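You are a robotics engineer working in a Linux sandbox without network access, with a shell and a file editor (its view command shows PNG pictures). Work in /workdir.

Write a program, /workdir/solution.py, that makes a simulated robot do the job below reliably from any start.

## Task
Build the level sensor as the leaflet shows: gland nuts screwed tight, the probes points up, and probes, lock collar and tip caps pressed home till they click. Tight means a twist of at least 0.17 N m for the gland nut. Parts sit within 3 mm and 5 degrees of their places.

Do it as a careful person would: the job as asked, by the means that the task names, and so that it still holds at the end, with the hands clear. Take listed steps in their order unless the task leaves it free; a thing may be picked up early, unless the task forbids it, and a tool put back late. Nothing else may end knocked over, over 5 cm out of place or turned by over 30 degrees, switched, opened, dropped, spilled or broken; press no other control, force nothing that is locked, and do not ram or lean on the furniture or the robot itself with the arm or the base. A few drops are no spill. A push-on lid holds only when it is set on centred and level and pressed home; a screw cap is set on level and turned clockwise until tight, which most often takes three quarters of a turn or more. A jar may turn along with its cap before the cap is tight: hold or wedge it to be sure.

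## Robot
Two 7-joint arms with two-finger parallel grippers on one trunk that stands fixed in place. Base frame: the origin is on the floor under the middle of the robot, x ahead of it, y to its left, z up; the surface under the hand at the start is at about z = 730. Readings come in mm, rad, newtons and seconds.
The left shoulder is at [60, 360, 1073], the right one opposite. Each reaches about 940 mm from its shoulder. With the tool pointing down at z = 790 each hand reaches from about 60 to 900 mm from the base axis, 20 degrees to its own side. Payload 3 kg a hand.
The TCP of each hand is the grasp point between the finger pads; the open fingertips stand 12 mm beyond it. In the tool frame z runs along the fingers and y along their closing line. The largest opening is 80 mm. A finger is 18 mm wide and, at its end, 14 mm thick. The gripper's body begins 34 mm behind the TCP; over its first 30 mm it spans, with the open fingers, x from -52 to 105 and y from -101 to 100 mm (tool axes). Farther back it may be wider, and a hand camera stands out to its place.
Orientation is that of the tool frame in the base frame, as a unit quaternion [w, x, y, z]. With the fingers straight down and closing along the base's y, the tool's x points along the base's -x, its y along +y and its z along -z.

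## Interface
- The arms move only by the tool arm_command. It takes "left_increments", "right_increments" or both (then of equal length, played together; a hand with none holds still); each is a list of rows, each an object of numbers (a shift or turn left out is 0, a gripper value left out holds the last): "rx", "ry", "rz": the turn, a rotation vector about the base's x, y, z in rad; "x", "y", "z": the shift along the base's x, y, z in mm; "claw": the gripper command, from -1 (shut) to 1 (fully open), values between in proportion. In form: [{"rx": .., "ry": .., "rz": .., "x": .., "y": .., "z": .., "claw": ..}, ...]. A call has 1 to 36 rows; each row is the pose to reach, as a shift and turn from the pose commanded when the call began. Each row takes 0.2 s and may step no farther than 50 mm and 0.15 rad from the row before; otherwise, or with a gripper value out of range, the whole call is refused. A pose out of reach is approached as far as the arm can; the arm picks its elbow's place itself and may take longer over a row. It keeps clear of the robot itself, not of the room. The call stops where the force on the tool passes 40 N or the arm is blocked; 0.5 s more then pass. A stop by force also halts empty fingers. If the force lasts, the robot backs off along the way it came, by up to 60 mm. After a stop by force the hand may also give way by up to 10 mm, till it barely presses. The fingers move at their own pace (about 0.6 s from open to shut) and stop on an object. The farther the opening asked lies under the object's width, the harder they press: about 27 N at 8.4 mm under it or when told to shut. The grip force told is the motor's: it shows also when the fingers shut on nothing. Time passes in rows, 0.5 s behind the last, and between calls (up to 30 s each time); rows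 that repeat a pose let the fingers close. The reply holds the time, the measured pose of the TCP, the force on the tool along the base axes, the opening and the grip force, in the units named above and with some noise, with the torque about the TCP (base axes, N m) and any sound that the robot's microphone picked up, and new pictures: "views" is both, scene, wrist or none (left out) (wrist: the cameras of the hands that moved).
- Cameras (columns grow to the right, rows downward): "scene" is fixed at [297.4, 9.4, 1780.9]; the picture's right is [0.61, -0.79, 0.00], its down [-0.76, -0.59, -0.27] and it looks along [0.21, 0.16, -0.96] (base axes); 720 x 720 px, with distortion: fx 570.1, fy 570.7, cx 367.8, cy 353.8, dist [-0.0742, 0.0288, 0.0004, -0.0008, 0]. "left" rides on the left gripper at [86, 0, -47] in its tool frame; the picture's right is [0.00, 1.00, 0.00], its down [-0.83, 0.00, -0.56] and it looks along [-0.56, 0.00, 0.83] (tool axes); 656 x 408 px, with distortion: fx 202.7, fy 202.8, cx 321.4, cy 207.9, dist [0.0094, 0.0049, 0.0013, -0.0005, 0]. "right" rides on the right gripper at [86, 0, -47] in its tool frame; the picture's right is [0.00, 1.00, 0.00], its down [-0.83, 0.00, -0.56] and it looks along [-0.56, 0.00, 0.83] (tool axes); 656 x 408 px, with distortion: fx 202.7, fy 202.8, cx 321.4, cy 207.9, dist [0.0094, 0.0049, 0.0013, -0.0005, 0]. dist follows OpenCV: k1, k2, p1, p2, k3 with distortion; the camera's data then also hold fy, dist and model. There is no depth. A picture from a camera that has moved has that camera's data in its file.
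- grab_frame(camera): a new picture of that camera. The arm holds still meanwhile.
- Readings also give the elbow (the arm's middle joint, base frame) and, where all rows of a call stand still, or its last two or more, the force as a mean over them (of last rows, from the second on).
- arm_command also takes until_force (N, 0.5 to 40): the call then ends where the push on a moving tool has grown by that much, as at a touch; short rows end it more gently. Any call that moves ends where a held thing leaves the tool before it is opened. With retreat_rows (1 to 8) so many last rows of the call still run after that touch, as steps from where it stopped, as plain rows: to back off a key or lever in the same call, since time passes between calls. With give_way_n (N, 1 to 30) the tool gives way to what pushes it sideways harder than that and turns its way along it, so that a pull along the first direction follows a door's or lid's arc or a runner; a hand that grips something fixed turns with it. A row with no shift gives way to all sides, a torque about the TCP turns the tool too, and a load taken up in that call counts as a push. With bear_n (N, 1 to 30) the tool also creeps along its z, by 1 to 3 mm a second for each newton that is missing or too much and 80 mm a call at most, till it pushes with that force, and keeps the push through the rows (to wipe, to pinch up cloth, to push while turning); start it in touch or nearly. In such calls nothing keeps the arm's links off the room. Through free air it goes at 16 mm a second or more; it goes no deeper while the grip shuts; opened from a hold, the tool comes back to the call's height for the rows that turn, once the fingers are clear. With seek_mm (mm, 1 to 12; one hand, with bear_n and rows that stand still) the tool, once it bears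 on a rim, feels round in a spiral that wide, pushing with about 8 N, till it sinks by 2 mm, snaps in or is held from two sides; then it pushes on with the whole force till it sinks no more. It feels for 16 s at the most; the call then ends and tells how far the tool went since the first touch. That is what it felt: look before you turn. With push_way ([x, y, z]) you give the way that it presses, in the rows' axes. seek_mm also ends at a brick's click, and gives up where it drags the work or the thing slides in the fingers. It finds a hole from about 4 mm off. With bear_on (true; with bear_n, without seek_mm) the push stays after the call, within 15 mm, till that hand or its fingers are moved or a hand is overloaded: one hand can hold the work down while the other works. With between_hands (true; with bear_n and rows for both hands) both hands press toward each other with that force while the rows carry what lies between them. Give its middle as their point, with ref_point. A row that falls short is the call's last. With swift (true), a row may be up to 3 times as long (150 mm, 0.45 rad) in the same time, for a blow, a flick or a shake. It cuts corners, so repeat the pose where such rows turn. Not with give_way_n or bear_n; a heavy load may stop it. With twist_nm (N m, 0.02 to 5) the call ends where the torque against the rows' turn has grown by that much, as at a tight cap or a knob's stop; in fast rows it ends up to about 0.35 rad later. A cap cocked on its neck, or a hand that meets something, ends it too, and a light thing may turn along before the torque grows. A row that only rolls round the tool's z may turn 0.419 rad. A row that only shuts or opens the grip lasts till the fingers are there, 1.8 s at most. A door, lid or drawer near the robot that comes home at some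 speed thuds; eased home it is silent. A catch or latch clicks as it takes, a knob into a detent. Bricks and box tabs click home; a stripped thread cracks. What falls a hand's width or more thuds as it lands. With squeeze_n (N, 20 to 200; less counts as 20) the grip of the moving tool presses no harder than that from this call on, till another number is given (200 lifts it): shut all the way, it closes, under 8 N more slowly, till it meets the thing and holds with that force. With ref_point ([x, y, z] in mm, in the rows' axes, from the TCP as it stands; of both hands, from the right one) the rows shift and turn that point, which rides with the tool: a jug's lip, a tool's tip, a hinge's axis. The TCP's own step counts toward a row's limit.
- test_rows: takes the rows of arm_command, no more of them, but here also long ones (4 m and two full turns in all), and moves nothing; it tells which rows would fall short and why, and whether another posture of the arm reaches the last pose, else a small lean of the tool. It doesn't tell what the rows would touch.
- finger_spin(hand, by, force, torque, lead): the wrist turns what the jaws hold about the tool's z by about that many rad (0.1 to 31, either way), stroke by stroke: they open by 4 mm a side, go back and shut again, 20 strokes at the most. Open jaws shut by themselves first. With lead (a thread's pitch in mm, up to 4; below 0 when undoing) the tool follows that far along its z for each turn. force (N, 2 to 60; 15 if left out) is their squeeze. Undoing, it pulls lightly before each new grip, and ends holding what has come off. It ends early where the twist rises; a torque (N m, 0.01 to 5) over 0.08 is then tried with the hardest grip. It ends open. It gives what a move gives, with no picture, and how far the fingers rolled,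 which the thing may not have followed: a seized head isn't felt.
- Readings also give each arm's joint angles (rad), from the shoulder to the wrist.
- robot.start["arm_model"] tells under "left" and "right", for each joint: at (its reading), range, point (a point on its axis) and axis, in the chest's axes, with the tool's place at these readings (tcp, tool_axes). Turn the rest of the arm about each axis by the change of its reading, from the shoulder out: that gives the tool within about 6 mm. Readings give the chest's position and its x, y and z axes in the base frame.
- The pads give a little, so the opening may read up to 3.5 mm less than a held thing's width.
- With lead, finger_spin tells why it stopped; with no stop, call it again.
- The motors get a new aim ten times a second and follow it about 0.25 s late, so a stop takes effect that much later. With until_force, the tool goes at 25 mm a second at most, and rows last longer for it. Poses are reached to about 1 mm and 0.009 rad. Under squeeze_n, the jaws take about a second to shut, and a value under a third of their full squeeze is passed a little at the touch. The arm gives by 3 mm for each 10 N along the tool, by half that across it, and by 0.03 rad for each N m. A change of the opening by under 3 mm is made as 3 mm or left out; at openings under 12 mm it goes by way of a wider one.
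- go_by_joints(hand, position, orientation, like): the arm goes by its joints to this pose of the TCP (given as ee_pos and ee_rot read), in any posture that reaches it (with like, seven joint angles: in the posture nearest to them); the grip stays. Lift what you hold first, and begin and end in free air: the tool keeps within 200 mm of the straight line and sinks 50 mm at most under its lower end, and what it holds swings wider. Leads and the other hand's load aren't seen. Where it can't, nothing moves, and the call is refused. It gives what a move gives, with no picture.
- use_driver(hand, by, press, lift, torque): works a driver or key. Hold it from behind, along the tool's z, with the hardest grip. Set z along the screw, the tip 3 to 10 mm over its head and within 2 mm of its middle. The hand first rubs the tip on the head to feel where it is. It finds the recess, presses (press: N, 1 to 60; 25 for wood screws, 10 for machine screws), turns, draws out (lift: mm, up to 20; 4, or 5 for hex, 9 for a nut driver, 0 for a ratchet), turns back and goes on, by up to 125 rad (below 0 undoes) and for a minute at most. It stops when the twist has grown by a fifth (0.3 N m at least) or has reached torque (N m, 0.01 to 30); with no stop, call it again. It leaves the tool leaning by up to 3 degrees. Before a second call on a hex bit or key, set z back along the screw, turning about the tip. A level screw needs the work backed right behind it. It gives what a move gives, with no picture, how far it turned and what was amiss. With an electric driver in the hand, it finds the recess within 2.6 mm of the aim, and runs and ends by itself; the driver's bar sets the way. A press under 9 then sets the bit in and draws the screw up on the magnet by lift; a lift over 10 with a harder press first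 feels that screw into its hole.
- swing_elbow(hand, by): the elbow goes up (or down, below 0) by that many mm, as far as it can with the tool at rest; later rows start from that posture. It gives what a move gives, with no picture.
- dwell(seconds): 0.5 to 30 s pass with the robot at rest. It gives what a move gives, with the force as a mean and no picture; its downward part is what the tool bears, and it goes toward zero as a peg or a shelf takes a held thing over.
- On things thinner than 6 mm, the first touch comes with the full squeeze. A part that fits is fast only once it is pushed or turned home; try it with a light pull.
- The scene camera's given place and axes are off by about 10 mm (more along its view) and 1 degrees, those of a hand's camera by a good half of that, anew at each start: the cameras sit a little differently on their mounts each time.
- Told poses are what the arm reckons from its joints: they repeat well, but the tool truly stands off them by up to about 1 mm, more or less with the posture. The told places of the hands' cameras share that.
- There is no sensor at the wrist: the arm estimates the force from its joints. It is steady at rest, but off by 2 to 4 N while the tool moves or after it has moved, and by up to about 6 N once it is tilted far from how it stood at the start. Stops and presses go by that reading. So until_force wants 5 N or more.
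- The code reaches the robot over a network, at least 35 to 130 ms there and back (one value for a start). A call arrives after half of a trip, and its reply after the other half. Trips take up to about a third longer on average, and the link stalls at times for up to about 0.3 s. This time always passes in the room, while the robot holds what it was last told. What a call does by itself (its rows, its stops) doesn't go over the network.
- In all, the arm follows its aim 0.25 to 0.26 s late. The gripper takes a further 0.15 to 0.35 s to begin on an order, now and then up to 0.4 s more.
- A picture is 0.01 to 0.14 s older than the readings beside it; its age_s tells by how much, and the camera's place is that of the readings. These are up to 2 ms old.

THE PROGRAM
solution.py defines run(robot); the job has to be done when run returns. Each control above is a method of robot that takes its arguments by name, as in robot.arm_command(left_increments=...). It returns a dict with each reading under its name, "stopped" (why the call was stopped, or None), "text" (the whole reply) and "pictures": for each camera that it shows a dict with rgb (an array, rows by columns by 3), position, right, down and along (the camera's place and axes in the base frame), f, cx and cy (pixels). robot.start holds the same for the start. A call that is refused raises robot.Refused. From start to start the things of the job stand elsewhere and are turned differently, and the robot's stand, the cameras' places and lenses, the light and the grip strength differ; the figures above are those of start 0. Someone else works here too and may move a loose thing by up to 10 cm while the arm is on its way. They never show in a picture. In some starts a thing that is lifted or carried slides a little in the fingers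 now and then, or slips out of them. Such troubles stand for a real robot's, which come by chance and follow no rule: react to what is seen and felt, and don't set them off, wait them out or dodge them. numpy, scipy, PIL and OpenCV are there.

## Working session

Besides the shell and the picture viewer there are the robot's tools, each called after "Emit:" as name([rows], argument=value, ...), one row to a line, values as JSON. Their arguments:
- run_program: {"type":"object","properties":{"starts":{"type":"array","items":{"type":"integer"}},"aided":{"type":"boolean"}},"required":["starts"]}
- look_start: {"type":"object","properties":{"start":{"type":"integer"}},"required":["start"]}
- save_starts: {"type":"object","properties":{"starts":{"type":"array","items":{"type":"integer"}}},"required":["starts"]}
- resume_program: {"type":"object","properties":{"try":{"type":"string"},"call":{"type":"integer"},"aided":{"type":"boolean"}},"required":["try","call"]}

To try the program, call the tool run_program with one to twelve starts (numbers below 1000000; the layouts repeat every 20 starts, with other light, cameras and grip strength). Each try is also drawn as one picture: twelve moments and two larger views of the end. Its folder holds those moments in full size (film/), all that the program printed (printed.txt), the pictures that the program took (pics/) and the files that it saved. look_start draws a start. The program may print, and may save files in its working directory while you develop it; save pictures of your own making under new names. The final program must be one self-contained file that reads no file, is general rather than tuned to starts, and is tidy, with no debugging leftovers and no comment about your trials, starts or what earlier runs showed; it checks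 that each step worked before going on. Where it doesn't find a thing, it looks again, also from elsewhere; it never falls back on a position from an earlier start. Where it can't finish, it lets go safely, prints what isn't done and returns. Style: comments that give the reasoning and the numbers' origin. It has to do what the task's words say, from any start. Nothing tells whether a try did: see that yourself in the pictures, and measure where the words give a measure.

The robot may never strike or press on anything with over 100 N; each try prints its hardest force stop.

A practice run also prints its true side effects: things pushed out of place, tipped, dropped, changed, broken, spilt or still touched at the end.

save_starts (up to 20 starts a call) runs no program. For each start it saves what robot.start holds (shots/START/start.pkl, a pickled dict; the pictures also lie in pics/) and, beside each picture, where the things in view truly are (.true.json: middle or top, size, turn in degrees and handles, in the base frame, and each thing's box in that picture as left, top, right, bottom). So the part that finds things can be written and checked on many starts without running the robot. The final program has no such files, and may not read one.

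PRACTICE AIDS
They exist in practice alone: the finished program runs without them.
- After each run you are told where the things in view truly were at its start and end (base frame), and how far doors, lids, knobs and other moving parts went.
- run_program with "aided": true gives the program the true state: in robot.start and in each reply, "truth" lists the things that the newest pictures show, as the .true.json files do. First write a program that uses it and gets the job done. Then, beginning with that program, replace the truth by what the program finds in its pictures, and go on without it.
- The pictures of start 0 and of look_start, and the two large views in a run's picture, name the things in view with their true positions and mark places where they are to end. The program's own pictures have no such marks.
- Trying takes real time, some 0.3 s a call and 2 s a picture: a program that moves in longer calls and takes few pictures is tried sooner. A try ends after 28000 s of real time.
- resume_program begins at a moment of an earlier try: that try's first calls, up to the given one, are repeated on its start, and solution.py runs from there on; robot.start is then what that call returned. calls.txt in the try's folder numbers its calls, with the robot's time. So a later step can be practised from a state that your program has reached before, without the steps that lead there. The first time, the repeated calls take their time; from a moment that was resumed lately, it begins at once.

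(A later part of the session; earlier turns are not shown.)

```bash
cd /workdir; sed -n 290,600p src/70_job*; cat tmp/devtail.py tmp/dev.py tmp/ed.py tmp/lg.sh tmp/build.py
```

```text
    def put_cost(self, seat, grip):
        """What it takes to get a part from this grip into its seat."""
        direct = [choice.cost for choice in self.plan_puts(seat, grip, step=30)]
        lean = carrying(grip, np.eye(4), 0).lean
        return min(direct + [80 + abs(lean - np.clip(lean, -20, 50))])

    def pick(self, part, seat=None):
        hand, part.tries = self.hand, part.tries + 1
        choice = hand.travel(self.plan_grips(part, seat))
        fit = self.scene.fit(part, [hand.look()], (1, 1, 0, 0, 0, 0), reaches=(4, 3, 2))
        if fit.score < 0.25:
            raise Mishap(f'the {part.shape.name} is no longer where it was')
        place = choice.stance.place + fit.part.foot - part.foot
        part.pose = fit.part.pose
        hand.settle(lambda: place - hand.stance.place)
        hand.lower(STANDOFF, force=8)
        if hand.stance.place[2] > choice.then.place[2] + 3:
            hand.rise(STANDOFF)
            raise Mishap(f'the fingers met something on their way down to the {part.shape.name}')
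        hand.take(part, choice.width)
        if part.shape.reversible and seat and (
                self.put_cost(seat, inverse(hand.tool) @ part.end_for_end().pose) < self.put_cost(seat, hand.grip)):
            self.regrip(part.end_for_end().pose)

    def regrip(self, pose):
        self.hand.load.pose, self.hand.grip = pose, inverse(self.hand.tool) @ pose

    def regard(self, view):
        """Measure how the load sits in the fingers. One picture tells its distance poorly, so the
        least telling story wins: it is as it was taken, it slid along the fingers, or it went any way."""
        part, tool, masks = self.hand.load, self.hand.tool, [view.clear_of()]
        flat = 0 if part.shape.round else 1
        turn = min(200 / max(part.shape.height, part.shape.length), 3)
        steady = self.scene.fit(part, [view], (0.7, 0.5, 0, flat, turn * (not part.shape.small), flat),
                                masks, tool, (3, 2, 2))
        stories = [(steady.score - 0.05 * np.sum((inverse(tool) @ steady.part.pose - self.hand.grip)[0, 3] ** 2)
                    * part.shape.small, steady)]
        for penalty, xs in ((0.06, [0]), (0.08 if self.hand.misses else 0.3, [-4, 4])):
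            turns = turn * (len(xs) > 1 or not part.shape.small)   # a small part's lean hardly shows
            for x, z, angle in itertools.product(xs, (-3, 2, 7), {-3 * turns, 0, 3 * turns}):
                guess = Part(part.shape, tool @ nudge(np.array([x, 0, z, 0, angle, 0])) @ self.hand.grip)
                fit = self.scene.fit(guess, [view], (abs(x), 0.5, 4, flat, 3 * turns, flat), masks, tool, (7, 4, 3, 2, 2))
                stories.append((fit.score - penalty, fit))
        self.regrip(max(stories, key=lambda story: story[0])[1].part.pose)

    # -- Putting down --------------------------------------------------------

    def plan_puts(self, seat, grip, step=15):
        """The stances from which a part in this grip can go into its seat."""
        shape, mouth = seat.shape, self.mouth(seat)
        lean = carrying(grip, mouth, 0).lean
        lopsided = not shape.round and abs(grip[0, 3]) > 16   # the plate would droop
        if abs(grip[1, 2]) > 0.5 or lopsided or abs(lean) > (115 if shape.height > 20 else 38):
            return []
        yaws = bearing(mouth[:, 0]) + np.arange(0, 360, step if shape.round else 180)
        gaps = [shape.width, shape.width + 9]
        may_fall = 30 if seat.fastening == 'lay' and shape.round else 6 if seat.fastening == 'lay' else 0
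        choices = []
        for stance in (carrying(grip, mouth, yaw) for yaw in yaws):
            home = stance.raised(seat.foot - seat.mouth)
            cost = self.hand.strain(stance.raised(25)) + self.hand.strain(home) + 0.1 * abs(lean) + 15 * (lean < -45)
            tight, roomy = (room.lift(home, gaps) > may_fall for room in self.rooms)
            if cost < np.inf and not tight:
                across = abs(np.cos(np.radians(stance.yaw - bearing(mouth[:, 0]))))   # the row hides itself lengthwise
                choices.append(Choice(cost + 12 * roomy + 6 * across, stance.raised(12), home))
        return choices

    def set_down(self):
        """Put the load on a free spot, as upright as the hand can lean near the table."""
        hand, part = self.hand, self.hand.load
        shape, plank = part.shape, self.scene.boards[0]
        lean = np.clip(carrying(hand.grip, np.eye(4), 0).lean, -20, 50) if abs(hand.grip[1, 2]) < 0.5 else 0
        if shape is PLATE and apart(part.middle, plank.middle) < 30:
            # The probes keep the hand from the plate's middle. On the gasket's empty ribs it is clear of them.
            spots = [(0, carry(plank.pose, ROD_SLOTS[0][1:]), [hand.stance.yaw])]
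        else:
            edge, things = self.tabletop.room([part])
            size = max(shape.length, shape.height) / 2
            cost = (np.maximum(size + 140 - things, 0) + 3 * np.maximum(size + 60 - edge, 0) + 1e4 * (edge < 35)
                    + 0.1 * np.linalg.norm(self.tabletop.chart.xy - part.middle[:2], axis=2)
                    + np.maximum(abs(np.linalg.norm(self.tabletop.chart.xy - hand.shoulder[:2], axis=2) - 530) - 150, 0))
            spots = [(-score, np.array([*place, TABLE]), range(0, 360, 30))
                     for score, place, _ in self.tabletop.chart.peaks(lambda _: 1e4 - cost, [0], 60, 8)]
        room, choices = Clearance(self.scene, 3, [part]), []
        for cost, spot, yaws in spots:
            for yaw in yaws:
                points = carry(Stance(np.zeros(3), yaw, lean).pose @ hand.grip, shape.solids[0][0])
                stance = Stance(spot - (*points.mean(0)[:2], points[:, 2].min()), yaw, lean)
                lift = max(room.lift(stance, [hand.gap + 9]), 0)
                facing = abs(wrap(yaw - bearing(spot - hand.shoulder) - 180 * (lean > 20)))   # wrist on the near side
                if lift < 8:
                    choices.append(Choice(cost + lift + hand.strain(stance) + 0.1 * facing,
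                                          stance.raised(lift + STANDOFF), stance.raised(lift)))
        hand.travel(choices)
        hand.lower(STANDOFF + 8, force=6, pace=3)
        hand.release()

    def site_head(self):
        """Stand the head where both hands reach it at full height, with room for them all round."""
        hand, tabletop = self.turn_to(self.left), self.tabletop
        edge, things = tabletop.room([self.head])
        far = np.max([np.linalg.norm(tabletop.chart.xy - each.shoulder[:2], axis=2) for each in self.hands], 0)

        def merit(yaw):
            to_edge, to_things = (tabletop.least_along(layer, yaw, 92) for layer in (edge, things))
            return 1e4 - (0.1 * far + np.maximum(far - 660, 0) + 0.5 * np.maximum(170 - to_things, 0)
                          + 5 * np.maximum(62 - to_edge, 0) + np.maximum(420 - tabletop.chart.xy[..., 0], 0)
                          + 0.3 * abs(yaw))

        _, place, yaw = tabletop.chart.peaks(merit, [0, -20, -40], 50)[0]
        if not hand.load:
            self.inspect()
            if apart(self.head.foot, place) < 15 and abs(wrap(bearing(self.head.pose[:, 0]) - yaw, 180)) < 25:
                return True
            self.fresh = None
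            self.pick(self.head)
        stances = [carrying(hand.grip, frame((*place, TABLE)), yaw + turn) for turn in (0, 180)]
        hand.travel([Choice(hand.strain(stance) + 0.1 * abs(hand.wound(stance).yaw - hand.stance.yaw),
                            stance.raised(12), stance) for stance in stances])
        hand.lower(22, force=7, pace=3)
        hand.release()
        self.head.pose = frame((*self.head.foot[:2], TABLE), bearing(self.head.pose[:, 0]))
        return False

    # -- Building ------------------------------------------------------------

    def build_in(self, seat):
        """One go at getting a part into its seat; tells whether the pictures show it home."""
        if not self.hand.load:
            spare = self.spare(seat.shape)
            self.turn_to(self.hand_for(spare.middle) if spare and not self.round else self.hand)
            views = self.inspect()
            part = self.found_in(seat, views) if self.round else None
            if part and self.is_home(part, seat):
                if seat.foot < 70 and seat.shape is not PROBE:
                    part.pose = self.head.pose @ frame((seat.stud * PITCH, 0, seat.foot))
                return True
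            if not (part and seat.fastening == 'screw'):
                part = part or self.locate(seat.shape)
                self.inspect()   # anew, if it is the other hand's turn now
                self.rooms = [Clearance(self.scene, margin, [part]) for margin in (1.5, 4)]
                self.pick(part, seat)

        hand = self.hand
        if hand.load and not self.is_in(hand.load, seat):
            self.rooms = [Clearance(self.scene, margin, [hand.load]) for margin in (1.5, 4)]
            choices = self.plan_puts(seat, hand.grip)
            if not choices or hand.misses > 1 + (seat.shape is PROBE):
                self.set_down()
                return False
            self.fresh = None
            self.offer(seat, choices)
        self.fresh = None
        if hand.load:
            self.built[seat] = hand.load
        {'lay': self.lay, 'screw': self.screw, 'click': self.click}[seat.fastening](seat)
        return False

    def offer(self, seat, choices):
        """Bring the load to its seat and feel for the way in."""
        hand, part = self.hand, self.hand.load
        if not part.shape.round:   # a bar hides the work from the camera, so look from beside it
            choices = [each._replace(stance=each.stance.shifted(side * 80 * each.stance.pose[:3, 1] + 15 * UP))
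                       for each in choices for side in (-1, 1)]
        choice = hand.travel(choices)
        view = hand.look()
        self.regard(view)
        if not self.track([view]) and abs(choice.then.lean) < 45:
            self.find_work()
            raise Mishap('the sensor head was not where it had been')

        yaw = choice.then.yaw
        if not part.shape.round:
            yaw += wrap(bearing(self.mouth(seat)[:, 0]) - bearing(part.pose[:, 0]), 180)
        hand.follow(carrying(hand.grip, self.mouth(seat), yaw).raised(10), 20)
        hand.follow(carrying(hand.grip, self.mouth(seat), yaw).raised(HOVER + 2), 5)
        depth = min(0.25 * (seat.mouth - seat.foot), 8) + 1.5
        for offset in SEARCH:
            aim = self.mouth(seat)[:3, 3] + frame(yaw=yaw)[:3, :2] @ offset
            hand.settle(lambda: aim + UP * HOVER - part.foot)
            hand.lower(HOVER + depth + 2, force=6, pace=2)
            if part.foot[2] < aim[2] - depth + 1.5:
                return
            if part.foot[2] > aim[2] + 1:   # nothing is there to touch: the part has slid down in the fingers
                self.regrip(frame(UP * (aim[2] - part.foot[2])) @ part.pose)
            hand.rise(aim[2] + HOVER + 1.5 - part.foot[2])
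        hand.rise(15)
        hand.misses += 1
        if part.shape is CAP:
            self.regrip(part.end_for_end().pose)   # its ends look much alike: it may be the closed one
        raise Mishap(f'the {seat} did not go in')

    def lay(self, seat):
        """Let the part down as far as the hand can follow; it slides the rest."""
        hand = self.hand
        depth = hand.load.foot[2] - TABLE - seat.foot
        room = Clearance(self.scene, 1.5, [hand.load])
        hand.lower(depth - max(room.lift(hand.stance.raised(-depth), [hand.gap, hand.gap + 9]), -1), force=9)
        hand.load.pose = frame(UP * (seat.foot - seat.mouth)) @ self.mouth(seat)
        hand.release()

    def click(self, seat):
        hand, part = self.hand, self.hand.load
        idle, due = hand.push, sum(other.fastening == 'click' for other in self.built)
        hand.lower(part.foot[2] - TABLE - seat.foot - 9, force=8)
        for force in (18, 22, 27):   # the fits take at 10 to 20 N
            hand.lower(part.foot[2] - TABLE - seat.foot + 8, force=force, pace=1.5)
            if self.link.clicks >= due:
                break
        # The arm is a spring of 0.3 mm a newton along the tool and half that across it. Take off the
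        # push, all but what its reading may be off: a pull of 7 N would draw the probe.
        hand.rise((hand.push - idle - 4) * 0.15 * (1 + abs(hand.tool[2, 2])))
        hand.release()

    def screw(self, seat):
        hand, nut = self.hand, self.built[seat]
        if hand.load:
            hand.lower(nut.foot[2] - TABLE - seat.foot - 4.5, force=5, pace=1.5)
            hand.release()
        place = np.array([*self.mouth(seat)[:2, 3], nut.foot[2] + NUT.hold + 4])
        if abs(hand.stance.lean) > 4 or np.linalg.norm(hand.stance.place - place) > 5:
            hand.travel([Choice(hand.strain(stance), stance, gap=NUT.width + 9)
                         for stance in (Stance(place, yaw, 0) for yaw in range(0, 360, 30))])
        hand.follow(Stance(place, hand.stance.yaw, 0), 5)
        hand.settle(lambda: place - hand.stance.place)
        stopped = None
        while not stopped and hand.stance.place[2] > TABLE + seat.foot + NUT.hold:
            # The thread's pitch is 1.5 mm. The torque asked leaves room over the 0.17 N m that count as tight.
            stopped = self.link.call('finger_spin', hand=hand.side, by=31, force=15, torque=0.25, lead=1.5)
        nut.pose = frame(hand.stance.place - UP * (NUT.hold + 4))
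        twist = re.search(r'about ([\d.]+) N m', str(stopped))
        if 'rose to the torque' in str(stopped) or twist and float(twist.group(1)) >= 0.2:
            self.tight.add(seat)

    def finish(self):
        for hand in self.hands:
            try:
                if hand.load:
                    self.hand = hand
                    self.set_down()
                hand.park()
            except Mishap as mishap:
                print(f'Could not clear the {hand.side} hand: {mishap}.')


def run(robot):
    job = Job(robot)
    if job.persist(job.survey) and job.persist(job.site_head):
        job.done = list(itertools.takewhile(lambda seat: job.persist(job.build_in, seat), SEATS))
    job.finish()
    missing = SEATS[len(job.done):]
    print('Not done: ' + '; '.join(map(str, missing)) + '.' if missing else 'The level sensor is built.')


# ======== DEV ========
import pickle as _pk, time as _tm, traceback as _tb
np.set_printoptions(suppress=True, precision=1, linewidth=200)
_LOG = open('log.txt', 'w'); _ST = dict(n=0, pic=0, job=None, truth=[])
def _log(*a):
    j = _ST['job']
    print('%6.1f #%d' % (j.link.reading['time_s'] if j else 0, _ST['n']), *a, file=_LOG, flush=True)
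def _P(p): return '%s %s t%.0f' % (p.shape.name, p.middle, tilt_of(p.pose))
def _T(p):
    key = p.shape.name.split()[-1]
    c = [t for t in _ST['truth'] if key in t['name']]
    if not c: return ''
    t = min(c, key=lambda t: np.linalg.norm(p.middle - t['centre']))
    return 'err %s truetilt %s' % (p.middle - t['centre'], t['tilt'])
class _Robot:
    def __init__(s, r): s._r = r; s.start = r.start; s.Refused = r.Refused
    def __getattr__(s, name):
        def f(**k):
            _ST['n'] += 1
            r = getattr(s._r, name)(**k)
            if name == 'grab_frame': _ST['truth'] = r.get('truth') or []
            elif name == 'test_rows':
                if 'fall short' in r['text']: _log('   test:', r['text'][:170])
            elif r['stopped'] or r.get('heard') or name == 'finger_spin':
                h = 'left' if 'left_increments' in k else 'right'
                _log('   ', name, k.get('until_force', ''), r[h + '_ee_pos'], r[h + '_ft_force'], r[h + '_finger_gap'], str(r['stopped']).replace('the force on the tool changed by as much as was asked', 'TOUCH#').split('#')[0][:150], r.get('heard', ''), r.get('fingers rolled', ''))
            return r
        return f
def _wrap(cls, name, after=None, before=None):
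    old = getattr(cls, name)
    def new(self, *a, **k):
        if before: before(self, *a, **k)
        try: r = old(self, *a, **k)
        except Mishap as m:
            if not getattr(m, 'told', 0): m.told = 1; _log('MISHAP in', name, m)
            raise
        if after: after(self, r, *a, **k)
        return r
    setattr(cls, name, new)
def _look(self):
    r = self.link.robot.grab_frame(camera=self.side); p = r['pictures'][self.side]; _ST['pic'] += 1
    j = _ST['job']
    _pk.dump(dict(picture=dict(p, rgb=cv2.imencode('.png', p['rgb'])[1]), tool=self.tool, gap=self.gap, side=self.side, gain=self.lens.gain, mount=self.lens.mount, truth=r.get('truth'),
                  parts=[(q.shape.name, q.pose) for q in j.scene.boards + j.scene.parts], load=self.load and (self.load.shape.name, self.load.pose)), open('v%03d.pkl' % _ST['pic'], 'wb'))
    s = self.stance; _log('  look v%03d' % _ST['pic'], self.side, s.place, '%.0f %.0f' % (s.yaw, s.lean), 'q', np.array(self.link.reading[self.side + '_joint angles']))
    return View(p, self.lens, self.tool, self.gap)
Hand.look = _look
_wrap(Job, 'survey', lambda s, r: _log('SURVEY', [h.lens.mount for h in s.hands], *['\n     ' + _P(p) for p in s.scene.parts if p.shape.small or p.shape in (HEAD, LEAFLET)]))
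_wrap(Job, 'build_in', lambda s, r, seat: r and _log('DONE', seat), lambda s, seat: _log('==', seat, 'round', s.round))
_wrap(Job, 'site_head', None, lambda s: _log('== site', s.round))
_wrap(Scene, 'best', lambda s, r, *a, **k: _log('  best %.2f' % r.score, _P(r.part), _T(r.part)))
_wrap(Job, 'track', lambda s, r, v: _log('  track', r, s.head.foot, '%.1f' % bearing(s.head.pose[:, 0]), [carry(inverse(s.head.pose), carry(p.pose, (0, 0, 199))) for p in s.built.values() if p.shape is PROBE]))
_wrap(Job, 'found_in', lambda s, r, seat, v: _log('  found_in', r and (carry(inverse(s.head.pose), r.foot) - (seat.stud * PITCH, 0, seat.foot), 't%.1f' % tilt_of(r.pose), _T(r)), 'clicks', s.link.clicks))
_wrap(Hand, 'take', lambda s, r, p, w: _log('  take', _P(p), 'gap', s.gap, 'stance', s.stance.place, '%.0f %.0f' % s.stance[1:], 'grip', s.grip[:3, 3]))
def _before_regard(s, v): _ST['grip'] = s.hand.grip; _ST['fits'] = []
def _after_regard(s, r, v):
    f = _ST.pop('fits')
    _log('  regard steady %.2f z %.2f free %.2f' % (f[0].score, max(x.score for x in f[1:-18]), max(x.score for x in f[-18:])), 'dfoot', s.hand.grip[:3, 3] - _ST['grip'][:3, 3], 'dlean %.1f' % (carrying(s.hand.grip, np.eye(4), 0).lean - carrying(_ST['grip'], np.eye(4), 0).lean), _T(s.hand.load))
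_wrap(Job, 'regard', _after_regard, _before_regard)
def _after_fit(s, r, part, views, *a, **k):
    if 'fits' in _ST: _ST['fits'].append(r)
    else:
        who = _tb.extract_stack(limit=3)[0].name
        if who in ('pick', 'track', 'find_leaflet'): _log('    fit(%s) %.2f' % (who, r.score), part.shape.name, 'd', r.part.middle - part.middle)
_wrap(Scene, 'fit', _after_fit)
for _n in ('pick', 'offer', 'set_down', 'lay', 'click', 'screw', 'search', 'find_work'): _wrap(Job, _n, None, (lambda n: lambda s, *a: _log(' ', n))(_n))
_wrap(Hand, 'untangle', None, lambda s: _log('  UNTANGLE', s.side))
_wrap(Hand, 'release', lambda s, r: _log('  release', s.stance.place, '%.0f %.0f' % s.stance[1:]))
_init = Job.__init__
def _new_init(s, r): _init(s, r); _ST['job'] = s
Job.__init__ = _new_init
_SH = [HEAD, GASKET, PLATE, SPACER, NUT, PROBE, COLLAR, CAP, LEAFLET, ROD_BOARD, SLEEVE_BOARD, *SLEEVES.values()]
_CL = [Part, Scene, Tabletop, Chart, Seat]
class _PK(_pk.Pickler):
    def persistent_id(s, o):
        for i, x in enumerate(_SH + _CL):
            if o is x: return i
class _UP(_pk.Unpickler):
    def persistent_load(s, i): return (_SH + _CL)[i]
def _save(s, seat):
    if s.round: return
    _PK(open('state%02d.pkl' % _ALL.index(seat), 'wb')).dump(dict(scene=s.scene.__dict__, built=s.built, tight=s.tight, head=s.head, top={k: v for k, v in s.tabletop.__dict__.items() if k in ('bare', 'corners')}, clicks=s.link.clicks, side=s.hand.side,
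        hands=[(h.lens.gain, h.lens.mount, h.easy_joints) for h in s.hands], t=s.link.reading['time_s'], n=_ST['n']))
_wrap(Job, 'build_in', None, _save)
_ALL = SEATS[:]
def _restore(robot, f):
    st = _UP(open(f, 'rb')).load()
    robot.start = dict(robot.start, pictures={h: robot.grab_frame(camera=h)['pictures'][h] for h in ('left', 'right')})
    def survey(s):
        s.scene.__dict__.update(st['scene']); s.built, s.tight, s.head, s.link.clicks = st['built'], st['tight'], st['head'], st['clicks']
        s.tabletop = t = Tabletop.__new__(Tabletop); t.__dict__.update(st['top']); t.scene, t.chart = s.scene, Chart((600, 250), 800, 5); t.cells = np.dstack([t.chart.xy, np.zeros(t.chart.xy.shape[:2])])
        for h, (g, m, q) in zip(s.hands, st['hands']): h.lens.gain, h.lens.mount, h.easy_joints, h.margin = g, m, q, 12.
        s.hand = s.hands[st['side'] == 'right']
        return True
    Job.survey, Job.site_head = survey, lambda s: True
    return int(f[-6:-4])
_run = run
def run(robot):
    global SEATS
    robot = _Robot(robot)
    SEATS = SEATS[_restore(robot, _STATE) if _STATE else 0:_LIMIT]
    try: _run(robot)
    except Exception:
        _log(_tb.format_exc()); raise
import glob,json,pickle,sys,time
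from PIL import Image
import os
for _f in sorted(glob.glob('/workdir/src/*.py')): exec(compile(open(_f).read(),_f,'exec'))
np.set_printoptions(suppress=True,precision=2,linewidth=170)
DIRS=sorted(glob.glob('/workdir/runs/011_*'))
def toolof(r,h):
    q=r[h+'_ee_rot']; return pose_of(r[h+'_ee_pos'],Rotation.from_quat([*q[1:],q[0]]).as_matrix())
def load(f,lens,h):
    d=pickle.load(open(f,'rb')); return View(d[0],lens,toolof(d[1],h),d[1][h+'_finger_gap'])
def lensof(f): return Lens(pickle.load(open(f,'rb'))[0])
def draw(v,pieces,size=400,pad=10,img=None,box=None):
    allp=np.vstack(pieces);lo=np.maximum(allp.min(0)-pad,0).astype(int);hi=np.minimum(allp.max(0)+pad,[655,407]).astype(int)
    if box is not None: lo,hi=np.array(box[:2]),np.array(box[2:])
    if (hi<=lo+2).any(): return np.zeros((10,10,3),np.uint8)
    sc=size/max(hi-lo); src=v.rgb if img is None else img
    if src.ndim==2: src=np.dstack([src*255.]*3)
    im=cv2.resize(src[lo[1]:hi[1],lo[0]:hi[0]].astype(np.float32),None,fx=sc,fy=sc,interpolation=cv2.INTER_CUBIC).clip(0,255).astype(np.uint8)
    for p in pieces:
        h=cv2.convexHull((((np.clip(p,-2000,2000)-lo+.5)*sc-.5)*16).astype(np.int32));cv2.polylines(im,[h],True,(255,0,255),1,cv2.LINE_AA,4)
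    return np.ascontiguousarray(im[::-1,::-1])
def label(im,t): cv2.putText(im,str(t),(2,11),0,.4,(0,255,255),1); return im
def sheet(ims,cols,f='a.png'):
    ims=[np.dstack([(i*255).clip(0,255).astype(np.uint8)]*3) if i.ndim==2 else i for i in ims]
    H=max(i.shape[0] for i in ims);W=max(i.shape[1] for i in ims)
    ims=[np.pad(i,((0,H-i.shape[0]),(0,W-i.shape[1]),(0,0))) for i in ims]
    while len(ims)%cols: ims.append(np.zeros_like(ims[0]))
    Image.fromarray(np.vstack([np.hstack(ims[i:i+cols]) for i in range(0,len(ims),cols)])).save('/workdir/tmp/'+f)
def truth(d,n): return [t for t in json.load(open(d+'/truth.json')) if n in t['name']]
SHAPES={s.name:s for s in (HEAD,GASKET,PLATE,SPACER,NUT,PROBE,COLLAR,CAP,LEAFLET,ROD_BOARD,SLEEVE_BOARD,*SLEEVES.values())}
def lv(run,n):
    d=pickle.load(open(glob.glob('/workdir/runs/%s*'%run)[0]+'/v%03d.pkl'%n,'rb'))
    if d['picture']['rgb'].ndim<3: d['picture']['rgb']=cv2.imdecode(d['picture']['rgb'],1)
    L=Lens(d['picture']); L.gain=d['gain']; L.mount=d['mount']; v=View(d['picture'],L,d['tool'],d['gap']); v.d=d
    sc=Scene(); ps=[Part(SHAPES[n],p) for n,p in d['parts']]; sc.boards,sc.parts=ps[:2],ps[2:]; v.scene=sc
    v.load=d['load'] and min((p for p in sc.parts if p.shape.name==d['load'][0]),key=lambda p:np.abs(p.pose-d['load'][1]).sum())
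    return v
def ov(v,parts,size=400,pad=12,img=None,box=None):
    return draw(v,[v.project(carry(p.pose,pts)) for p in parts for pts,_ in p.outlines_from(v)],size,pad,img,box)
def raw(v,parts,size=400,pad=12,img=None):
    allp=np.vstack([v.project(s) for p in parts for s in p.solids]);lo=np.maximum(allp.min(0)-pad,0).astype(int);hi=np.minimum(allp.max(0)+pad,[655,407]).astype(int)
    return draw(v,[np.array([[-99,-99],[-98,-99],[-99,-98.]])],size,pad,img,(*lo,*hi))
def named(v,n): return [p for p in v.scene.parts if n in p.shape.name]
def tru(v,n): return [t for t in v.d['truth'] if n in t['name']]
class FakeRobot:
    class Refused(Exception): pass
    def __init__(s): s.start=pickle.load(open('/workdir/shots/0/start.pkl','rb'))
    def test_rows(s,**k): return {'text':''}
def fakejob(v):
    j=Job(FakeRobot()); j.scene.boards,j.scene.parts=v.scene.boards,v.scene.parts; j.head=named(v,'head')[0]; j.hand=j.hands[v.d['side']=='right']; j.hand.margin=12
    j.rooms=[Clearance(j.scene,m) for m in (1.5,4)]; return j
def sub(p,old,new,n=1):
    s=open(p).read(); assert s.count(old)>=1,(p,old); open(p,'w').write(s.replace(old,new) if n==0 else s.replace(old,new,n))
def between(p,a,b,new):
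    s=open(p).read(); i=s.index(a); j=s.index(b,i); open(p,'w').write(s[:i]+new+s[j:])
G,I,T,S,H,V,J=['/workdir/src/%s.py'%n for n in ('10_geometry','20_sight','30_things','40_scene','50_hand','60_survey','70_job')]
D='/workdir/tmp/devtail.py'
#!/bin/bash
# lg.sh run pattern nlines
grep -m1 -A${3:-40} -- "$2" runs/$1*/log.txt | cut -c1-${4:-190}
import glob,sys
s=''.join(open(f).read() for f in sorted(glob.glob('/workdir/src/*.py')))
if len(sys.argv)>1: s+=open('/workdir/tmp/devtail.py').read()+'_LIMIT = %s\n_STATE = %r\n'%(sys.argv[1],(sys.argv+[None])[2])
open('/workdir/solution.py','w').write(s); compile(s,'s','exec'); print(len(s.split('\n')),'lines')
```

```bash
cd /workdir; for s in 23 24 25 29 30 31 32 33 35 36 38 39; do echo "=== $s"; grep -h 'MISHAP\|left the tool\|thud\|pop' runs/016_start$s/log.txt | cut -c1-170 | awk '{k=$0; sub(/^ *[0-9.]+ #[0-9]+/,"",k); if(k!=p) print; p=k}' | head -14; done
```

```text
=== 23
 110.3 #97     arm_command  [470.8, 78.5, 828.6] [0.3, 1.3, -1.8] 0.0 stopped in row 12 (left hand): the held thing left the tool; the commanded pose is now the measured 
 115.2 #98 MISHAP in offer the gasket slipped out of the fingers
 157.1 #142 MISHAP in build_in the sensor head was not where it had been
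 308.0 #273 MISHAP in search no gasket is to be seen
 318.7 #281 MISHAP in build_in the cable gland is not in sight
 360.2 #324 MISHAP in build_in the sensor head was not where it had been
 513.0 #455 MISHAP in search no gasket is to be seen
 523.3 #463 MISHAP in build_in the cable gland is not in sight
 563.7 #506 MISHAP in build_in the sensor head was not where it had been
 715.8 #637 MISHAP in search no gasket is to be seen
 726.0 #645 MISHAP in build_in the cable gland is not in sight
=== 24
  90.3 #72 MISHAP in site_head the sensor head slipped out of the fingers
 114.5 #96 MISHAP in site_head the sensor head was not where it had been
 157.0 #139     arm_command  [480.3, 273.4, 797.0] [-2.0, 0.6, 1.6] 0.0 stopped in row 5 (left hand): the held thing left the tool; the commanded pose is now the measured
 160.6 #140 MISHAP in offer the gasket slipped out of the fingers
 207.2 #186 MISHAP in search the gasket slipped out of the fingers
 229.5 #210 MISHAP in build_in the sensor head was not where it had been
 407.6 #355 MISHAP in search no gasket is to be seen
 770.0 #643 MISHAP in build_in the left arm was stopped: stopped in row 1 (left hand): the arm was blocked (forearm on something outside); the commanded pose is now the m
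 947.9 #781 MISHAP in search no gasket is to be seen
=== 25
 208.9 #178 MISHAP in pick the gland nut is no longer where it was
 411.0 #262     arm_command  [485.3, -143.4, 819.1] [0.6, 1.2, -2.5] 0.0 stopped in row 5 (right hand): the held thing left the tool; the commanded pose is now the measur
 414.6 #263 MISHAP in offer the gland nut slipped out of the fingers
 669.7 #405     arm_command  [542.7, 79.3, 822.6] [0.5, -1.0, -0.1] 0.0 stopped in row 7 (right hand): the held thing left the tool; the commanded pose is now the measure
 673.5 #406 MISHAP in offer the gland nut slipped out of the fingers
1165.7 #731 MISHAP in pick the probe is no longer where it was
1200.5 #755 MISHAP in pick the left arm found no way to where it has to go
1212.5 #766 MISHAP in take the fingers shut to 0.0 mm, which is not the probe
1217.7 #772 MISHAP in pick the probe is no longer where it was
=== 29
 433.7 #278 MISHAP in pick the gland nut is no longer where it was
1378.7 #882 MISHAP in pick the right arm found no way to where it has to go
=== 30
 563.8 #377 MISHAP in search no sensor head is to be seen
1575.0 #997     arm_command 27 [414.5, 201.5, 957.6] [1.6, 4.1, -1.0] 10.9 None pop 
1576.6 #998     arm_command  [414.1, 200.9, 957.3] [0.1, 0.2, -1.7] 20.7 None thud 
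1890.3 #1247     arm_command  [415.7, 196.3, 968.6] [0.3, -0.4, -0.6] 10.9 None pop 
1931.9 #1285     arm_command  [416.6, 196.4, 992.2] [-1.0, 0.2, -2.7] 10.9 None pop 
1945.9 #1297     arm_command  [416.5, 203.2, 960.5] [-1.3, -0.2, -1.8] 20.7 None thud 
=== 31
1641.2 #805     arm_command  [461.7, 152.4, 950.3] [3.8, -0.1, -1.8] 20.6 None thud 
=== 32
 183.1 #145     arm_command  [434.3, 358.4, 807.3] [1.6, 1.0, -0.7] 16.7 stopped in row 13 (left hand): the held thing left the tool; the commanded pose is now the measur
 188.3 #146 MISHAP in offer the mounting plate slipped out of the fingers
 225.5 #181 MISHAP in pick the mounting plate is no longer where it was
 344.2 #280     arm_command  [646.9, -126.5, 811.3] [-0.7, 0.2, -0.1] 0.0 stopped in row 5 (right hand): the held thing left the tool; the commanded pose is now the measu
 347.8 #281 MISHAP in offer the gland nut slipped out of the fingers
 762.2 #435     arm_command  [404.3, -62.8, 822.5] [0.9, 1.3, -0.7] 0.0 stopped in row 6 (left hand): the held thing left the tool; the commanded pose is now the measured
 765.9 #436 MISHAP in offer the gland nut slipped out of the fingers
1009.1 #559     arm_command  [462.2, -205.7, 984.0] [2.2, 1.3, -1.5] 13.1 None thud, thud 
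=== 33
1463.9 #841 MISHAP in pick the tip cap is no longer where it was
=== 35
 170.4 #143     arm_command  [532.8, 289.0, 821.4] [0.6, -0.8, -0.1] 23.0 stopped in row 6 (left hand): the held thing left the tool; the commanded pose is now the measur
 174.0 #144 MISHAP in offer the mounting plate slipped out of the fingers
 600.0 #310 MISHAP in pick the right arm found no way to where it has to go
=== 36
 679.7 #281 MISHAP in pick the right arm found no way to where it has to go
=== 38
 829.5 #385     arm_command  [562.1, 231.4, 996.8] [-1.4, 0.0, -0.3] 0.0 stopped in row 15 (left hand): the held thing left the tool; the commanded pose is now the measur
 835.0 #386 MISHAP in offer the probe slipped out of the fingers
 942.0 #476 MISHAP in pick the probe is no longer where it was
1184.1 #694 MISHAP in pick the left arm found no way to where it has to go
1345.4 #831 MISHAP in pick the probe is no longer where it was
=== 39
 141.4 #119     arm_command  [551.0, 558.6, 825.8] [-2.8, -0.3, 1.8] 10.9 stopped in row 5 (left hand): the held thing left the tool; the commanded pose is now the measur
 145.0 #120 MISHAP in set_down the mounting plate slipped out of the fingers
 453.3 #283     arm_command  [720.2, 101.4, 805.2] [-0.3, 2.2, -1.3] 0.0 stopped in row 4 (left hand): the held thing left the tool; the commanded pose is now the measure
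 456.8 #284 MISHAP in offer the gland nut slipped out of the fingers
 838.3 #443     arm_command  [629.6, 596.4, 986.4] [-0.4, -0.2, -0.9] 0.0 stopped in row 5 (left hand): the held thing left the tool; the commanded pose is now the measur
 841.8 #444 MISHAP in offer the probe slipped out of the fingers
1093.4 #680 MISHAP in search no probe is to be seen
1488.0 #1017 MISHAP in pick the left arm found no way to where it has to go
1506.0 #1031 MISHAP in pick the probe is no longer where it was
1514.9 #1041 MISHAP in pick the left arm found no way to where it has to go
1683.0 #1201 MISHAP in search no probe is to be seen
1750.6 #1263 MISHAP in pick the probe is no longer where it was
```

```bash
cd /workdir; grep -v 'fit(track)\|  look' runs/016_start25/log.txt | awk '$1>1000 && $1<1170' | cut -c1-220 | head -70
```

```text
1002.6 #593     fit(pick) 0.53 probe d [0.1 0.1 0. ]
1008.5 #598   take probe [688.3 650.5 842.5] t1 gap 3.2 stance [690.2 649.5 928.1] -30 0 grip [  3.7   0.  185.1]
1008.5 #598   offer
1013.7 #602   regard steady 0.79 z 0.87 free 0.87 dfoot [-14.2  -0.3   7. ] dlean 4.3 err [-0.  -5.7 -7.3] truetilt 1
1013.7 #602   track True [511.  138.6 730. ] 179.1 [array([ 47.7,   0.1, 233.4]), array([  0.6,   1.3, 234. ])]
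1018.8 #608     arm_command 6 [558.0, 136.5, 985.6] [0.2, 0.6, -1.2] 3.2 stopped in row 7 (left hand): TOUCH  
1024.5 #613     arm_command 6 [557.5, 134.2, 985.9] [-0.8, 0.9, -0.5] 3.2 stopped in row 7 (left hand): TOUCH  
1030.2 #618     arm_command 6 [559.5, 134.1, 985.8] [0.1, 0.2, 0.2] 3.2 stopped in row 7 (left hand): TOUCH  
1035.8 #623     arm_command 6 [559.7, 137.3, 986.0] [1.0, -0.2, -0.5] 3.2 stopped in row 7 (left hand): TOUCH  
1041.5 #628     arm_command 6 [558.5, 137.5, 985.7] [0.6, 0.4, 0.1] 3.2 stopped in row 7 (left hand): TOUCH  
1047.1 #633     arm_command 6 [556.2, 137.1, 985.6] [1.4, 0.2, 1.2] 3.2 stopped in row 7 (left hand): TOUCH  
1052.7 #638     arm_command 6 [556.1, 135.7, 985.7] [0.5, -0.9, 0.1] 3.2 stopped in row 7 (left hand): TOUCH  
1058.4 #643     arm_command 6 [558.7, 131.9, 985.6] [0.5, 0.7, -0.3] 3.2 stopped in row 7 (left hand): TOUCH  
1064.3 #648     arm_command 6 [559.6, 133.2, 985.8] [-0.4, 1.4, -1.8] 3.2 stopped in row 7 (left hand): TOUCH  
1070.0 #653     arm_command 6 [561.8, 134.7, 985.7] [0.2, -0.2, -0.8] 3.2 stopped in row 7 (left hand): TOUCH  
1075.7 #658     arm_command 6 [561.2, 136.9, 985.5] [-0.1, 0.5, -1.4] 3.2 stopped in row 7 (left hand): TOUCH  
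1083.5 #663   click
1084.8 #665     arm_command 18 [560.2, 137.7, 967.3] [0.9, 0.3, 1.4] 3.2 stopped in row 8 (left hand): TOUCH  
1086.9 #666     arm_command 22 [560.7, 136.0, 967.2] [0.3, -0.7, 0.8] 3.2 stopped in row 8 (left hand): TOUCH  
1094.3 #669   release [561.3 135.6 957.1] -92 3
1094.3 #669 == probe on the outer stud round 1
1101.0 #677   track True [510.9 138.2 730. ] 179.0 [array([ 47.1,  -0.5, 233.4]), array([  0.1,   0.4, 233.9]), array([-50.4,   1.2, 233.6])]
1101.0 #677   found_in None clicks 2
1110.3 #688   best 0.20 probe [560.7 134.3 864.1] t2 err [49.7 -4.7 -0.9] truetilt 0
1110.3 #688   search
1132.1 #706   best 0.56 probe [403.3  74.9 732. ] t90 err [ -61.7  -65.1 -133. ] truetilt 0
1132.1 #706   best 0.57 probe [403.  -28.5 732. ] t90 err [-169.  -117.5  -43. ] truetilt 111
1132.1 #706   best 0.58 probe [403.2  58.1 732. ] t90 err [ -61.8  -81.9 -133. ] truetilt 0
1132.1 #706   best 0.16 probe [561.8 135.2 864.1] t6 err [50.8 -3.8 -0.9] truetilt 0
1150.9 #719   best 0.42 probe [403.1  63.6 732. ] t90 err [ -61.9  -76.4 -133. ] truetilt 0
1158.3 #726   track True [509.6 139.2 730. ] 179.0 [array([ 45.5,  -0. , 233.5]), array([ -0.3,   0.4, 234. ])]
1158.3 #726   pick
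1165.7 #731     fit(pick) 0.21 probe d [ 0.3 -0.3  0. ]
1165.7 #731 MISHAP in pick the probe is no longer where it was
1165.7 #731 == probe on the outer stud round 2
1165.7 #731   found_in None clicks 2
```

```bash
cd /workdir; grep -v 'fit(track)\|  look' runs/016_start32/log.txt | awk '$1>940 && $1<1120' | cut -c1-200 | head -60; grep -m1 -A12 SURVEY runs/016_start32/log.txt | cut -c1-150; ls runs/016_start32 | grep -v '^v\|^state'
```

```text
 942.1 #510   track True [ 416.5 -203.8  730. ] 0.4 []
 942.1 #510   found_in (array([-0.4,  0.3, -0. ]), 't0.4', 'err [-0.  -0.9 -0. ] truetilt 0') clicks 0
 942.1 #510 DONE gland nut on the outer stud
 942.1 #510 == probe at the cable gland round 0
 953.3 #518   track True [ 416.2 -202.8  730. ] 0.1 []
 968.5 #530   best 0.69 probe [589.5 600.3 842.5] t0 err [-0.5  0.3  0.5] truetilt 0
 968.5 #530   pick
 976.1 #536     fit(pick) 0.73 probe d [-0.2  0.   0. ]
 982.3 #541   take probe [589.3 600.7 842.5] t0 gap 3.2 stance [589.1 600.6 927.5] -10 0 grip [ -2.1   0.  184.5]
 982.3 #541   offer
 989.2 #545   regard steady 0.62 z 0.69 free 0.76 dfoot [-29.5  -0.6  -4.5] dlean 9.3 err [ -0.2 -13.2   3.4] truetilt 0
 989.2 #545   track True [ 415.8 -202.4  730. ] 0.2 []
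 996.9 #551   click
 998.3 #553     arm_command 18 [461.6, -203.2, 956.1] [1.3, 1.0, 0.3] 3.2 stopped in row 10 (left hand): TOUCH  
1001.0 #554     arm_command 22 [461.8, -205.2, 955.5] [2.1, 0.1, 1.0] 3.2 stopped in row 11 (left hand): TOUCH  
1009.1 #557   release [ 461.7 -208.   954.5] -90 9
1009.1 #557 == probe at the cable gland round 1
1009.1 #559     arm_command  [462.2, -205.7, 984.0] [2.2, 1.3, -1.5] 13.1 None thud, thud 
1016.3 #565   track True [ 415.9 -202.4  730. ] 0.1 [array([ 45. ,  -5.5, 240.9])]
1016.3 #565   found_in None clicks 0
1029.0 #575   best 0.61 probe [589.2 650.4 842.5] t0 err [-0.8  0.4  0.5] truetilt 0
1029.0 #575   pick
1034.8 #580     fit(pick) 0.74 probe d [0.1 0.2 0. ]
1040.8 #585   take probe [589.2 650.5 842.5] t0 gap 3.0 stance [590.  650.3 927.4] -30 -0 grip [  1.4   0.  184.4]
1040.8 #585   set_down
1046.2 #590     arm_command 6 [491.5, 329.7, 914.5] [0.3, 0.8, 1.6] 3.0 stopped in row 9 (left hand): TOUCH  
1049.8 #591   release [491.5 329.7 914.5] 0 0
1049.8 #591 == probe at the cable gland round 2
1049.8 #591   found_in None clicks 0
1062.9 #603   best 0.68 probe [588.7 700.2 842.5] t0 err [-1.3  0.2  0.5] truetilt 0
1062.9 #603   pick
1072.4 #609     fit(pick) 0.56 probe d [ 0.2 -0.4  0. ]
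1078.6 #614   take probe [589.1 699.4 842.5] t0 gap 3.0 stance [589.3 699.6 928.5] 30 0 grip [ -0.6   0.  185.5]
1078.6 #614   set_down
1084.6 #619     arm_command 6 [620.7, 260.3, 915.2] [0.7, 0.7, -0.6] 3.0 stopped in row 10 (left hand): TOUCH  
1088.5 #620   release [619.9 260.9 915.4] -0 0
1088.5 #620 == probe at the cable gland round 3
1088.5 #620   found_in None clicks 0
1102.7 #633   best 0.20 probe [ 464.9 -211.2  871.4] t2 err [-198.1 -444.2  139.4] truetilt 90
1102.7 #633   search
  48.7 #37 SURVEY [array([ 0.6,  1.1, -5.4,  0.6, -0.2, -0. ]), array([-4.9, -4. ,  4.3,  0.5,  0.2, -0.1])] 
     leaflet [753.9 406.4 861.7] t0 
     gland nut [450.8 142.8 739. ] t0 
     gland nut [401.1 128.4 743.8] t29 
     gland nut [ 644.2 -124.3  743.3] t26 
     lock collar [525.2 -62.5 744. ] t0 
     tip cap [495.7 -47.3 744.8] t90 
     tip cap [387.8 -58.  744.8] t90 
     tip cap [645.1 -74.7 735.8] t90 
     sensor head [565.8 380.2 751.5] t0
  48.7 #37 == site 0
  55.5 #42   look v011 left [543.9 368.7 848.1] -150 0 q [ 0.1  0.2 -0.1  2.5  0.1  0.5 -2.7]
  58.5 #45   look v012 left [572.4 355.6 848.8] -75 -0 q [ 0.3  0.3 -0.3  2.4  0.2  0.5 -1.4]
calls.txt
film
film.png
log.txt
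pics
printed.txt
solution.py
```

```bash
cd /workdir; grep -v 'fit(track)\|  look\|track True' runs/016_start30/log.txt | awk '$1>1470' | cut -c1-170 | head -120
```

```text
     leaflet [760.1 245.1 861.7] t0 
     gland nut [460.6  79.6 743.2] t29 
     gland nut [ 398.  -172.8  748. ] t0 
     gland nut [415.2  87.2 739. ] t0 
     lock collar [513.9 -83.8 744. ] t0 
     tip cap [ 626.9 -108.3  744.8] t90 
     tip cap [ 547.6 -179.   744.8] t90 
     tip cap [479.7 -66.2 744.8] t90 
     sensor head [558.1 293.6 751.5] t0
1472.9 #925   best 0.70 tip cap [ 449.6 -270.2  741. ] t0 err [-0.4 -0.2  0. ] truetilt 0
1472.9 #925   pick
1481.2 #931     fit(pick) 0.89 tip cap d [0.3 0.6 0. ]
1487.4 #936   take tip cap [ 449.6 -269.4  741. ] t0 gap 10.9 stance [ 450.  -268.8  748.9] 60 -0 grip [ 0.9  0.  18.9]
1487.4 #936   offer
1495.0 #940   regard steady 0.70 z 0.79 free 0.83 dfoot [ 0.   0.4 -2. ] dlean 0.0 err [-0.7 -1.2 -0.2] truetilt 1
1502.1 #946   click
1506.6 #949     arm_command 27 [461.2, 192.4, 962.9] [-2.2, 1.1, 32.4] 10.5 None snap 
1510.9 #951   release [461.2 193.  963.5] 70 -1
1510.9 #951 == tip cap at the cable gland round 4
1518.5 #959   found_in (array([ 0.8, -0.1, -1.4]), 't0.2', 'err [-1.2 -0.4 -0.9] truetilt 0') clicks 5
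1518.5 #959 DONE tip cap at the cable gland
1518.5 #959 == tip cap in the middle round 0
1532.3 #969   best 0.58 tip cap [ 558.6 -261.6  735.8] t90 err [-1.4 -0.6 -0.2] truetilt 88
1532.3 #969   pick
1540.5 #975     fit(pick) 0.81 tip cap d [-0.4  0.6  0. ]
1546.7 #980   take tip cap [ 558.2 -261.   735.8] t90 gap 10.5 stance [ 557.9 -253.   746.4] -87 -20 grip [-14.3   0.   16.4]
1546.7 #980   offer
1546.7 #981    test: right hand would fall short: row 9, 10, 11 (row 9: the arm would meet the other arm; short by 0.0 mm and 0.454 rad; no clear posture reaches the last
1563.5 #988   regard steady 0.19 z 0.52 free 0.79 dfoot [-2.5 -0.5  3. ] dlean -8.2 err [-0.7  0.6 -1.5] truetilt 36
1570.2 #994   click
1575.0 #997     arm_command 27 [414.5, 201.5, 957.6] [1.6, 4.1, -1.0] 10.9 None pop 
1576.6 #998     arm_command  [414.1, 200.9, 957.3] [0.1, 0.2, -1.7] 20.7 None thud 
1577.9 #998   release [414.1 200.9 957.3] 240 34
1577.9 #998 == tip cap in the middle round 1
1586.2 #1006   found_in None clicks 4
1611.1 #1022   best 0.51 tip cap [ 679.8 -270.   735.8] t90 err [-2.2 -0.  -0.2] truetilt 88
1611.1 #1022   pick
1619.4 #1029     fit(pick) 0.80 tip cap d [-0.5  0.2  0. ]
1625.6 #1034   take tip cap [ 679.3 -269.9  735.8] t90 gap 10.9 stance [ 679.1 -269.7  742.7] -51 -0 grip [10.7  0.   6.9]
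1625.6 #1034   set_down
1628.2 #1038     arm_command 6 [675.9, -267.1, 744.7] [-1.6, 1.6, -1.8] 10.9 stopped in row 10 (right hand): TOUCH  
1632.0 #1039   release [ 675.9 -267.1  744.7] -30 -20
1632.0 #1039 == tip cap in the middle round 2
1632.0 #1039   found_in None clicks 4
1649.3 #1054   best 0.03 tip cap [413.2 198.4 741. ] t0 err [ -13.8 -145.6    5. ] truetilt 88
1649.3 #1054   search
1673.9 #1075   best 0.73 tip cap [426.1 344.1 735.8] t90 err [-0.9  0.1 -0.2] truetilt 88
1673.9 #1075   best 0.15 tip cap [290.1 196.4 741. ] t0 err [-136.9 -147.6    5. ] truetilt 88
1673.9 #1075   best 0.18 tip cap [245.5 278.5 735.8] t90 err [-181.5  -65.5   -0.2] truetilt 88
1688.7 #1086   best 0.81 tip cap [426.1 344.3 736.4] t87 err [-0.9  0.3  0.4] truetilt 88
1698.0 #1093   pick
1706.4 #1098     fit(pick) 0.69 tip cap d [ 0.1 -0.   0. ]
1710.6 #1101   take tip cap [426.2 344.2 736.4] t87 gap 10.5 stance [426.8 343.5 744.4] -52 12 grip [-11.6   0.    6.2]
1710.6 #1101   offer
1720.7 #1107   regard steady 0.90 z 0.88 free 0.91 dfoot [-0.3 -0.1  0. ] dlean 0.0 err [-0.1  0.1 -0.1] truetilt 1
1720.7 #1107   track False [414.3 195.3 730. ] -2.3 [array([ 45. ,  -1.9, 234.7]), array([  0.1,   2.3, 235. ]), array([-45.9,   2.9, 234.7])]
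1727.8 #1113   click
1727.8 #1114     arm_command 18 [414.0, 188.5, 959.9] [-2.7, 5.9, -1.5] 10.5 stopped in row 11 (left hand): TOUCH snap 
1730.8 #1115     arm_command 22 [414.1, 188.6, 959.9] [-4.5, 3.8, -2.1] 10.5 stopped in row 6 (left hand): TOUCH  
1737.1 #1118   release [414.  188.6 959.8] -96 100
1737.1 #1118 == tip cap in the middle round 3
1746.9 #1126   found_in (array([0.2, 0.5, 0.1]), 't0.2', 'err [-0.5 -0.3  0.6] truetilt 0') clicks 5
1746.9 #1126   pick
1752.6 #1131     fit(pick) 0.86 tip cap d [-0.   0.3  0. ]
1758.9 #1136   take tip cap [414.5 197.  960.6] t0 gap 11.2 stance [414.5 197.1 969.1] -70 -0 grip [ 0.1  0.  19.5]
1758.9 #1136   click
1758.9 #1137     arm_command 18 [414.6, 197.1, 969.0] [0.5, 0.7, -1.1] 11.2 stopped in row 6 (left hand): TOUCH  
1760.8 #1138     arm_command 22 [414.6, 197.1, 969.0] [0.7, 0.4, -1.8] 11.2 stopped in row 6 (left hand): TOUCH  
1767.2 #1141   release [414.6 197.1 969. ] -70 -0
1767.2 #1141 == tip cap in the middle round 4
1774.4 #1149   found_in (array([0.2, 0.7, 0.1]), 't0.3', 'err [-0.4  0.7  0.6] truetilt 0') clicks 5
1774.4 #1149   pick
1779.1 #1154     fit(pick) 0.86 tip cap d [ 0.1 -0.   0. ]
1783.3 #1157   take tip cap [414.8 196.8 960.6] t0 gap 11.2 stance [414.8 196.8 968.9] -20 0 grip [ 0.   0.  19.3]
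1783.3 #1157   click
1783.3 #1158     arm_command 18 [414.9, 196.7, 968.9] [-0.3, -0.7, -0.7] 11.2 stopped in row 6 (left hand): TOUCH  
1791.5 #1162   release [415.7 196.3 965.2] -20 -0
1791.5 #1162 == tip cap in the middle round 5
1798.7 #1170   found_in (array([ 0.3,  0.6, -0.3]), 't0.4', 'err [-0.2  0.4  0.2] truetilt 0') clicks 5
1798.7 #1170   pick
1804.4 #1175     fit(pick) 0.85 tip cap d [0.3 0.1 0. ]
1810.8 #1180   take tip cap [414.9 196.1 960.2] t0 gap 11.2 stance [414.9 196.1 968.7] -30 -0 grip [ 0.1  0.  19.5]
1810.8 #1180   click
1810.8 #1181     arm_command 18 [415.0, 196.1, 968.7] [-2.2, -0.5, 0.2] 11.2 stopped in row 6 (left hand): TOUCH  
1818.9 #1185   release [415.8 195.7 965.4] -30 -1
1818.9 #1185 == tip cap in the middle round 6
1826.0 #1193   found_in (array([0. , 0.7, 0.2]), 't0.4', 'err [-0.3  0.2  0.7] truetilt 0') clicks 5
1826.0 #1193   pick
1830.4 #1198     fit(pick) 0.82 tip cap d [0.3 0.5 0. ]
1836.6 #1203   take tip cap [415.3 196.7 960.7] t0 gap 10.9 stance [415.6 197.5 969. ] -110 -0 grip [-0.8  0.  19.3]
1836.6 #1203   click
1836.6 #1204     arm_command 18 [415.7, 197.4, 969.0] [1.1, -0.3, 0.1] 10.9 stopped in row 6 (left hand): TOUCH  
1844.7 #1208   release [415.9 196.9 965.3] -110 -0
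1844.7 #1208 == tip cap in the middle round 7
1851.6 #1216   found_in (array([0.3, 0.7, 0.1]), 't0.4', 'err [-0.8  0.2  0.6] truetilt 0') clicks 5
1851.6 #1216   pick
1857.9 #1221     fit(pick) 0.83 tip cap d [ 0.2 -0.   0. ]
1862.2 #1224   take tip cap [415.5 196.1 960.6] t0 gap 11.2 stance [415.5 196.2 968.7] -120 0 grip [-0.1  0.  19.1]
1862.2 #1224   click
1862.2 #1225     arm_command 18 [415.6, 196.1, 968.7] [-1.0, 0.0, -0.7] 11.2 stopped in row 6 (left hand): TOUCH  
1870.7 #1229   release [415.7 196.1 965.4] -120 -0
1870.7 #1229 == tip cap in the middle round 8
1877.8 #1237   found_in (array([0.5, 0.5, 0.1]), 't0.5', 'err [-0.8  0.2  0.6] truetilt 0') clicks 5
1877.8 #1237   pick
1885.2 #1242     fit(pick) 0.86 tip cap d [ 0.1 -0.4  0. ]
1890.3 #1247     arm_command  [415.7, 196.3, 968.6] [0.3, -0.4, -0.6] 10.9 None pop 
1891.5 #1247   take tip cap [415.6 195.8 960.6] t1 gap 10.9 stance [415.7 196.3 968.6] 80 0 grip [ 0.3  0.  19. ]
1891.5 #1247   click
1891.5 #1248     arm_command 18 [415.8, 196.2, 968.6] [-2.9, 0.7, 0.9] 10.5 stopped in row 6 (left hand): TOUCH snap 
1899.7 #1252   release [415.7 196.  963.5] 80 0
1899.7 #1252 == tip cap in the middle round 9
1907.7 #1260   found_in None clicks 5
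1918.4 #1272   best 0.69 tip cap [415.5 196.1 960.4] t1 err [-0.5  0.1  0.4] truetilt 0
1918.4 #1272   pick
1925.5 #1278     fit(pick) 0.86 tip cap d [-0.  -0.1  0. ]
1931.9 #1283   take tip cap [416.  196.  960.4] t0 gap 10.9 stance [416.1 196.6 967.8] -100 -0 grip [-0.6  0.  18.4]
1931.9 #1283   offer
1931.9 #1285     arm_command  [416.6, 196.4, 992.2] [-1.0, 0.2, -2.7] 10.9 None pop 
1934.1 #1287   regard steady 0.90 z 0.89 free 0.94 dfoot [ 0.  -0.1  0. ] dlean 0.0 err [0.1 0.1 0.6] truetilt 1
1941.4 #1293   click
```

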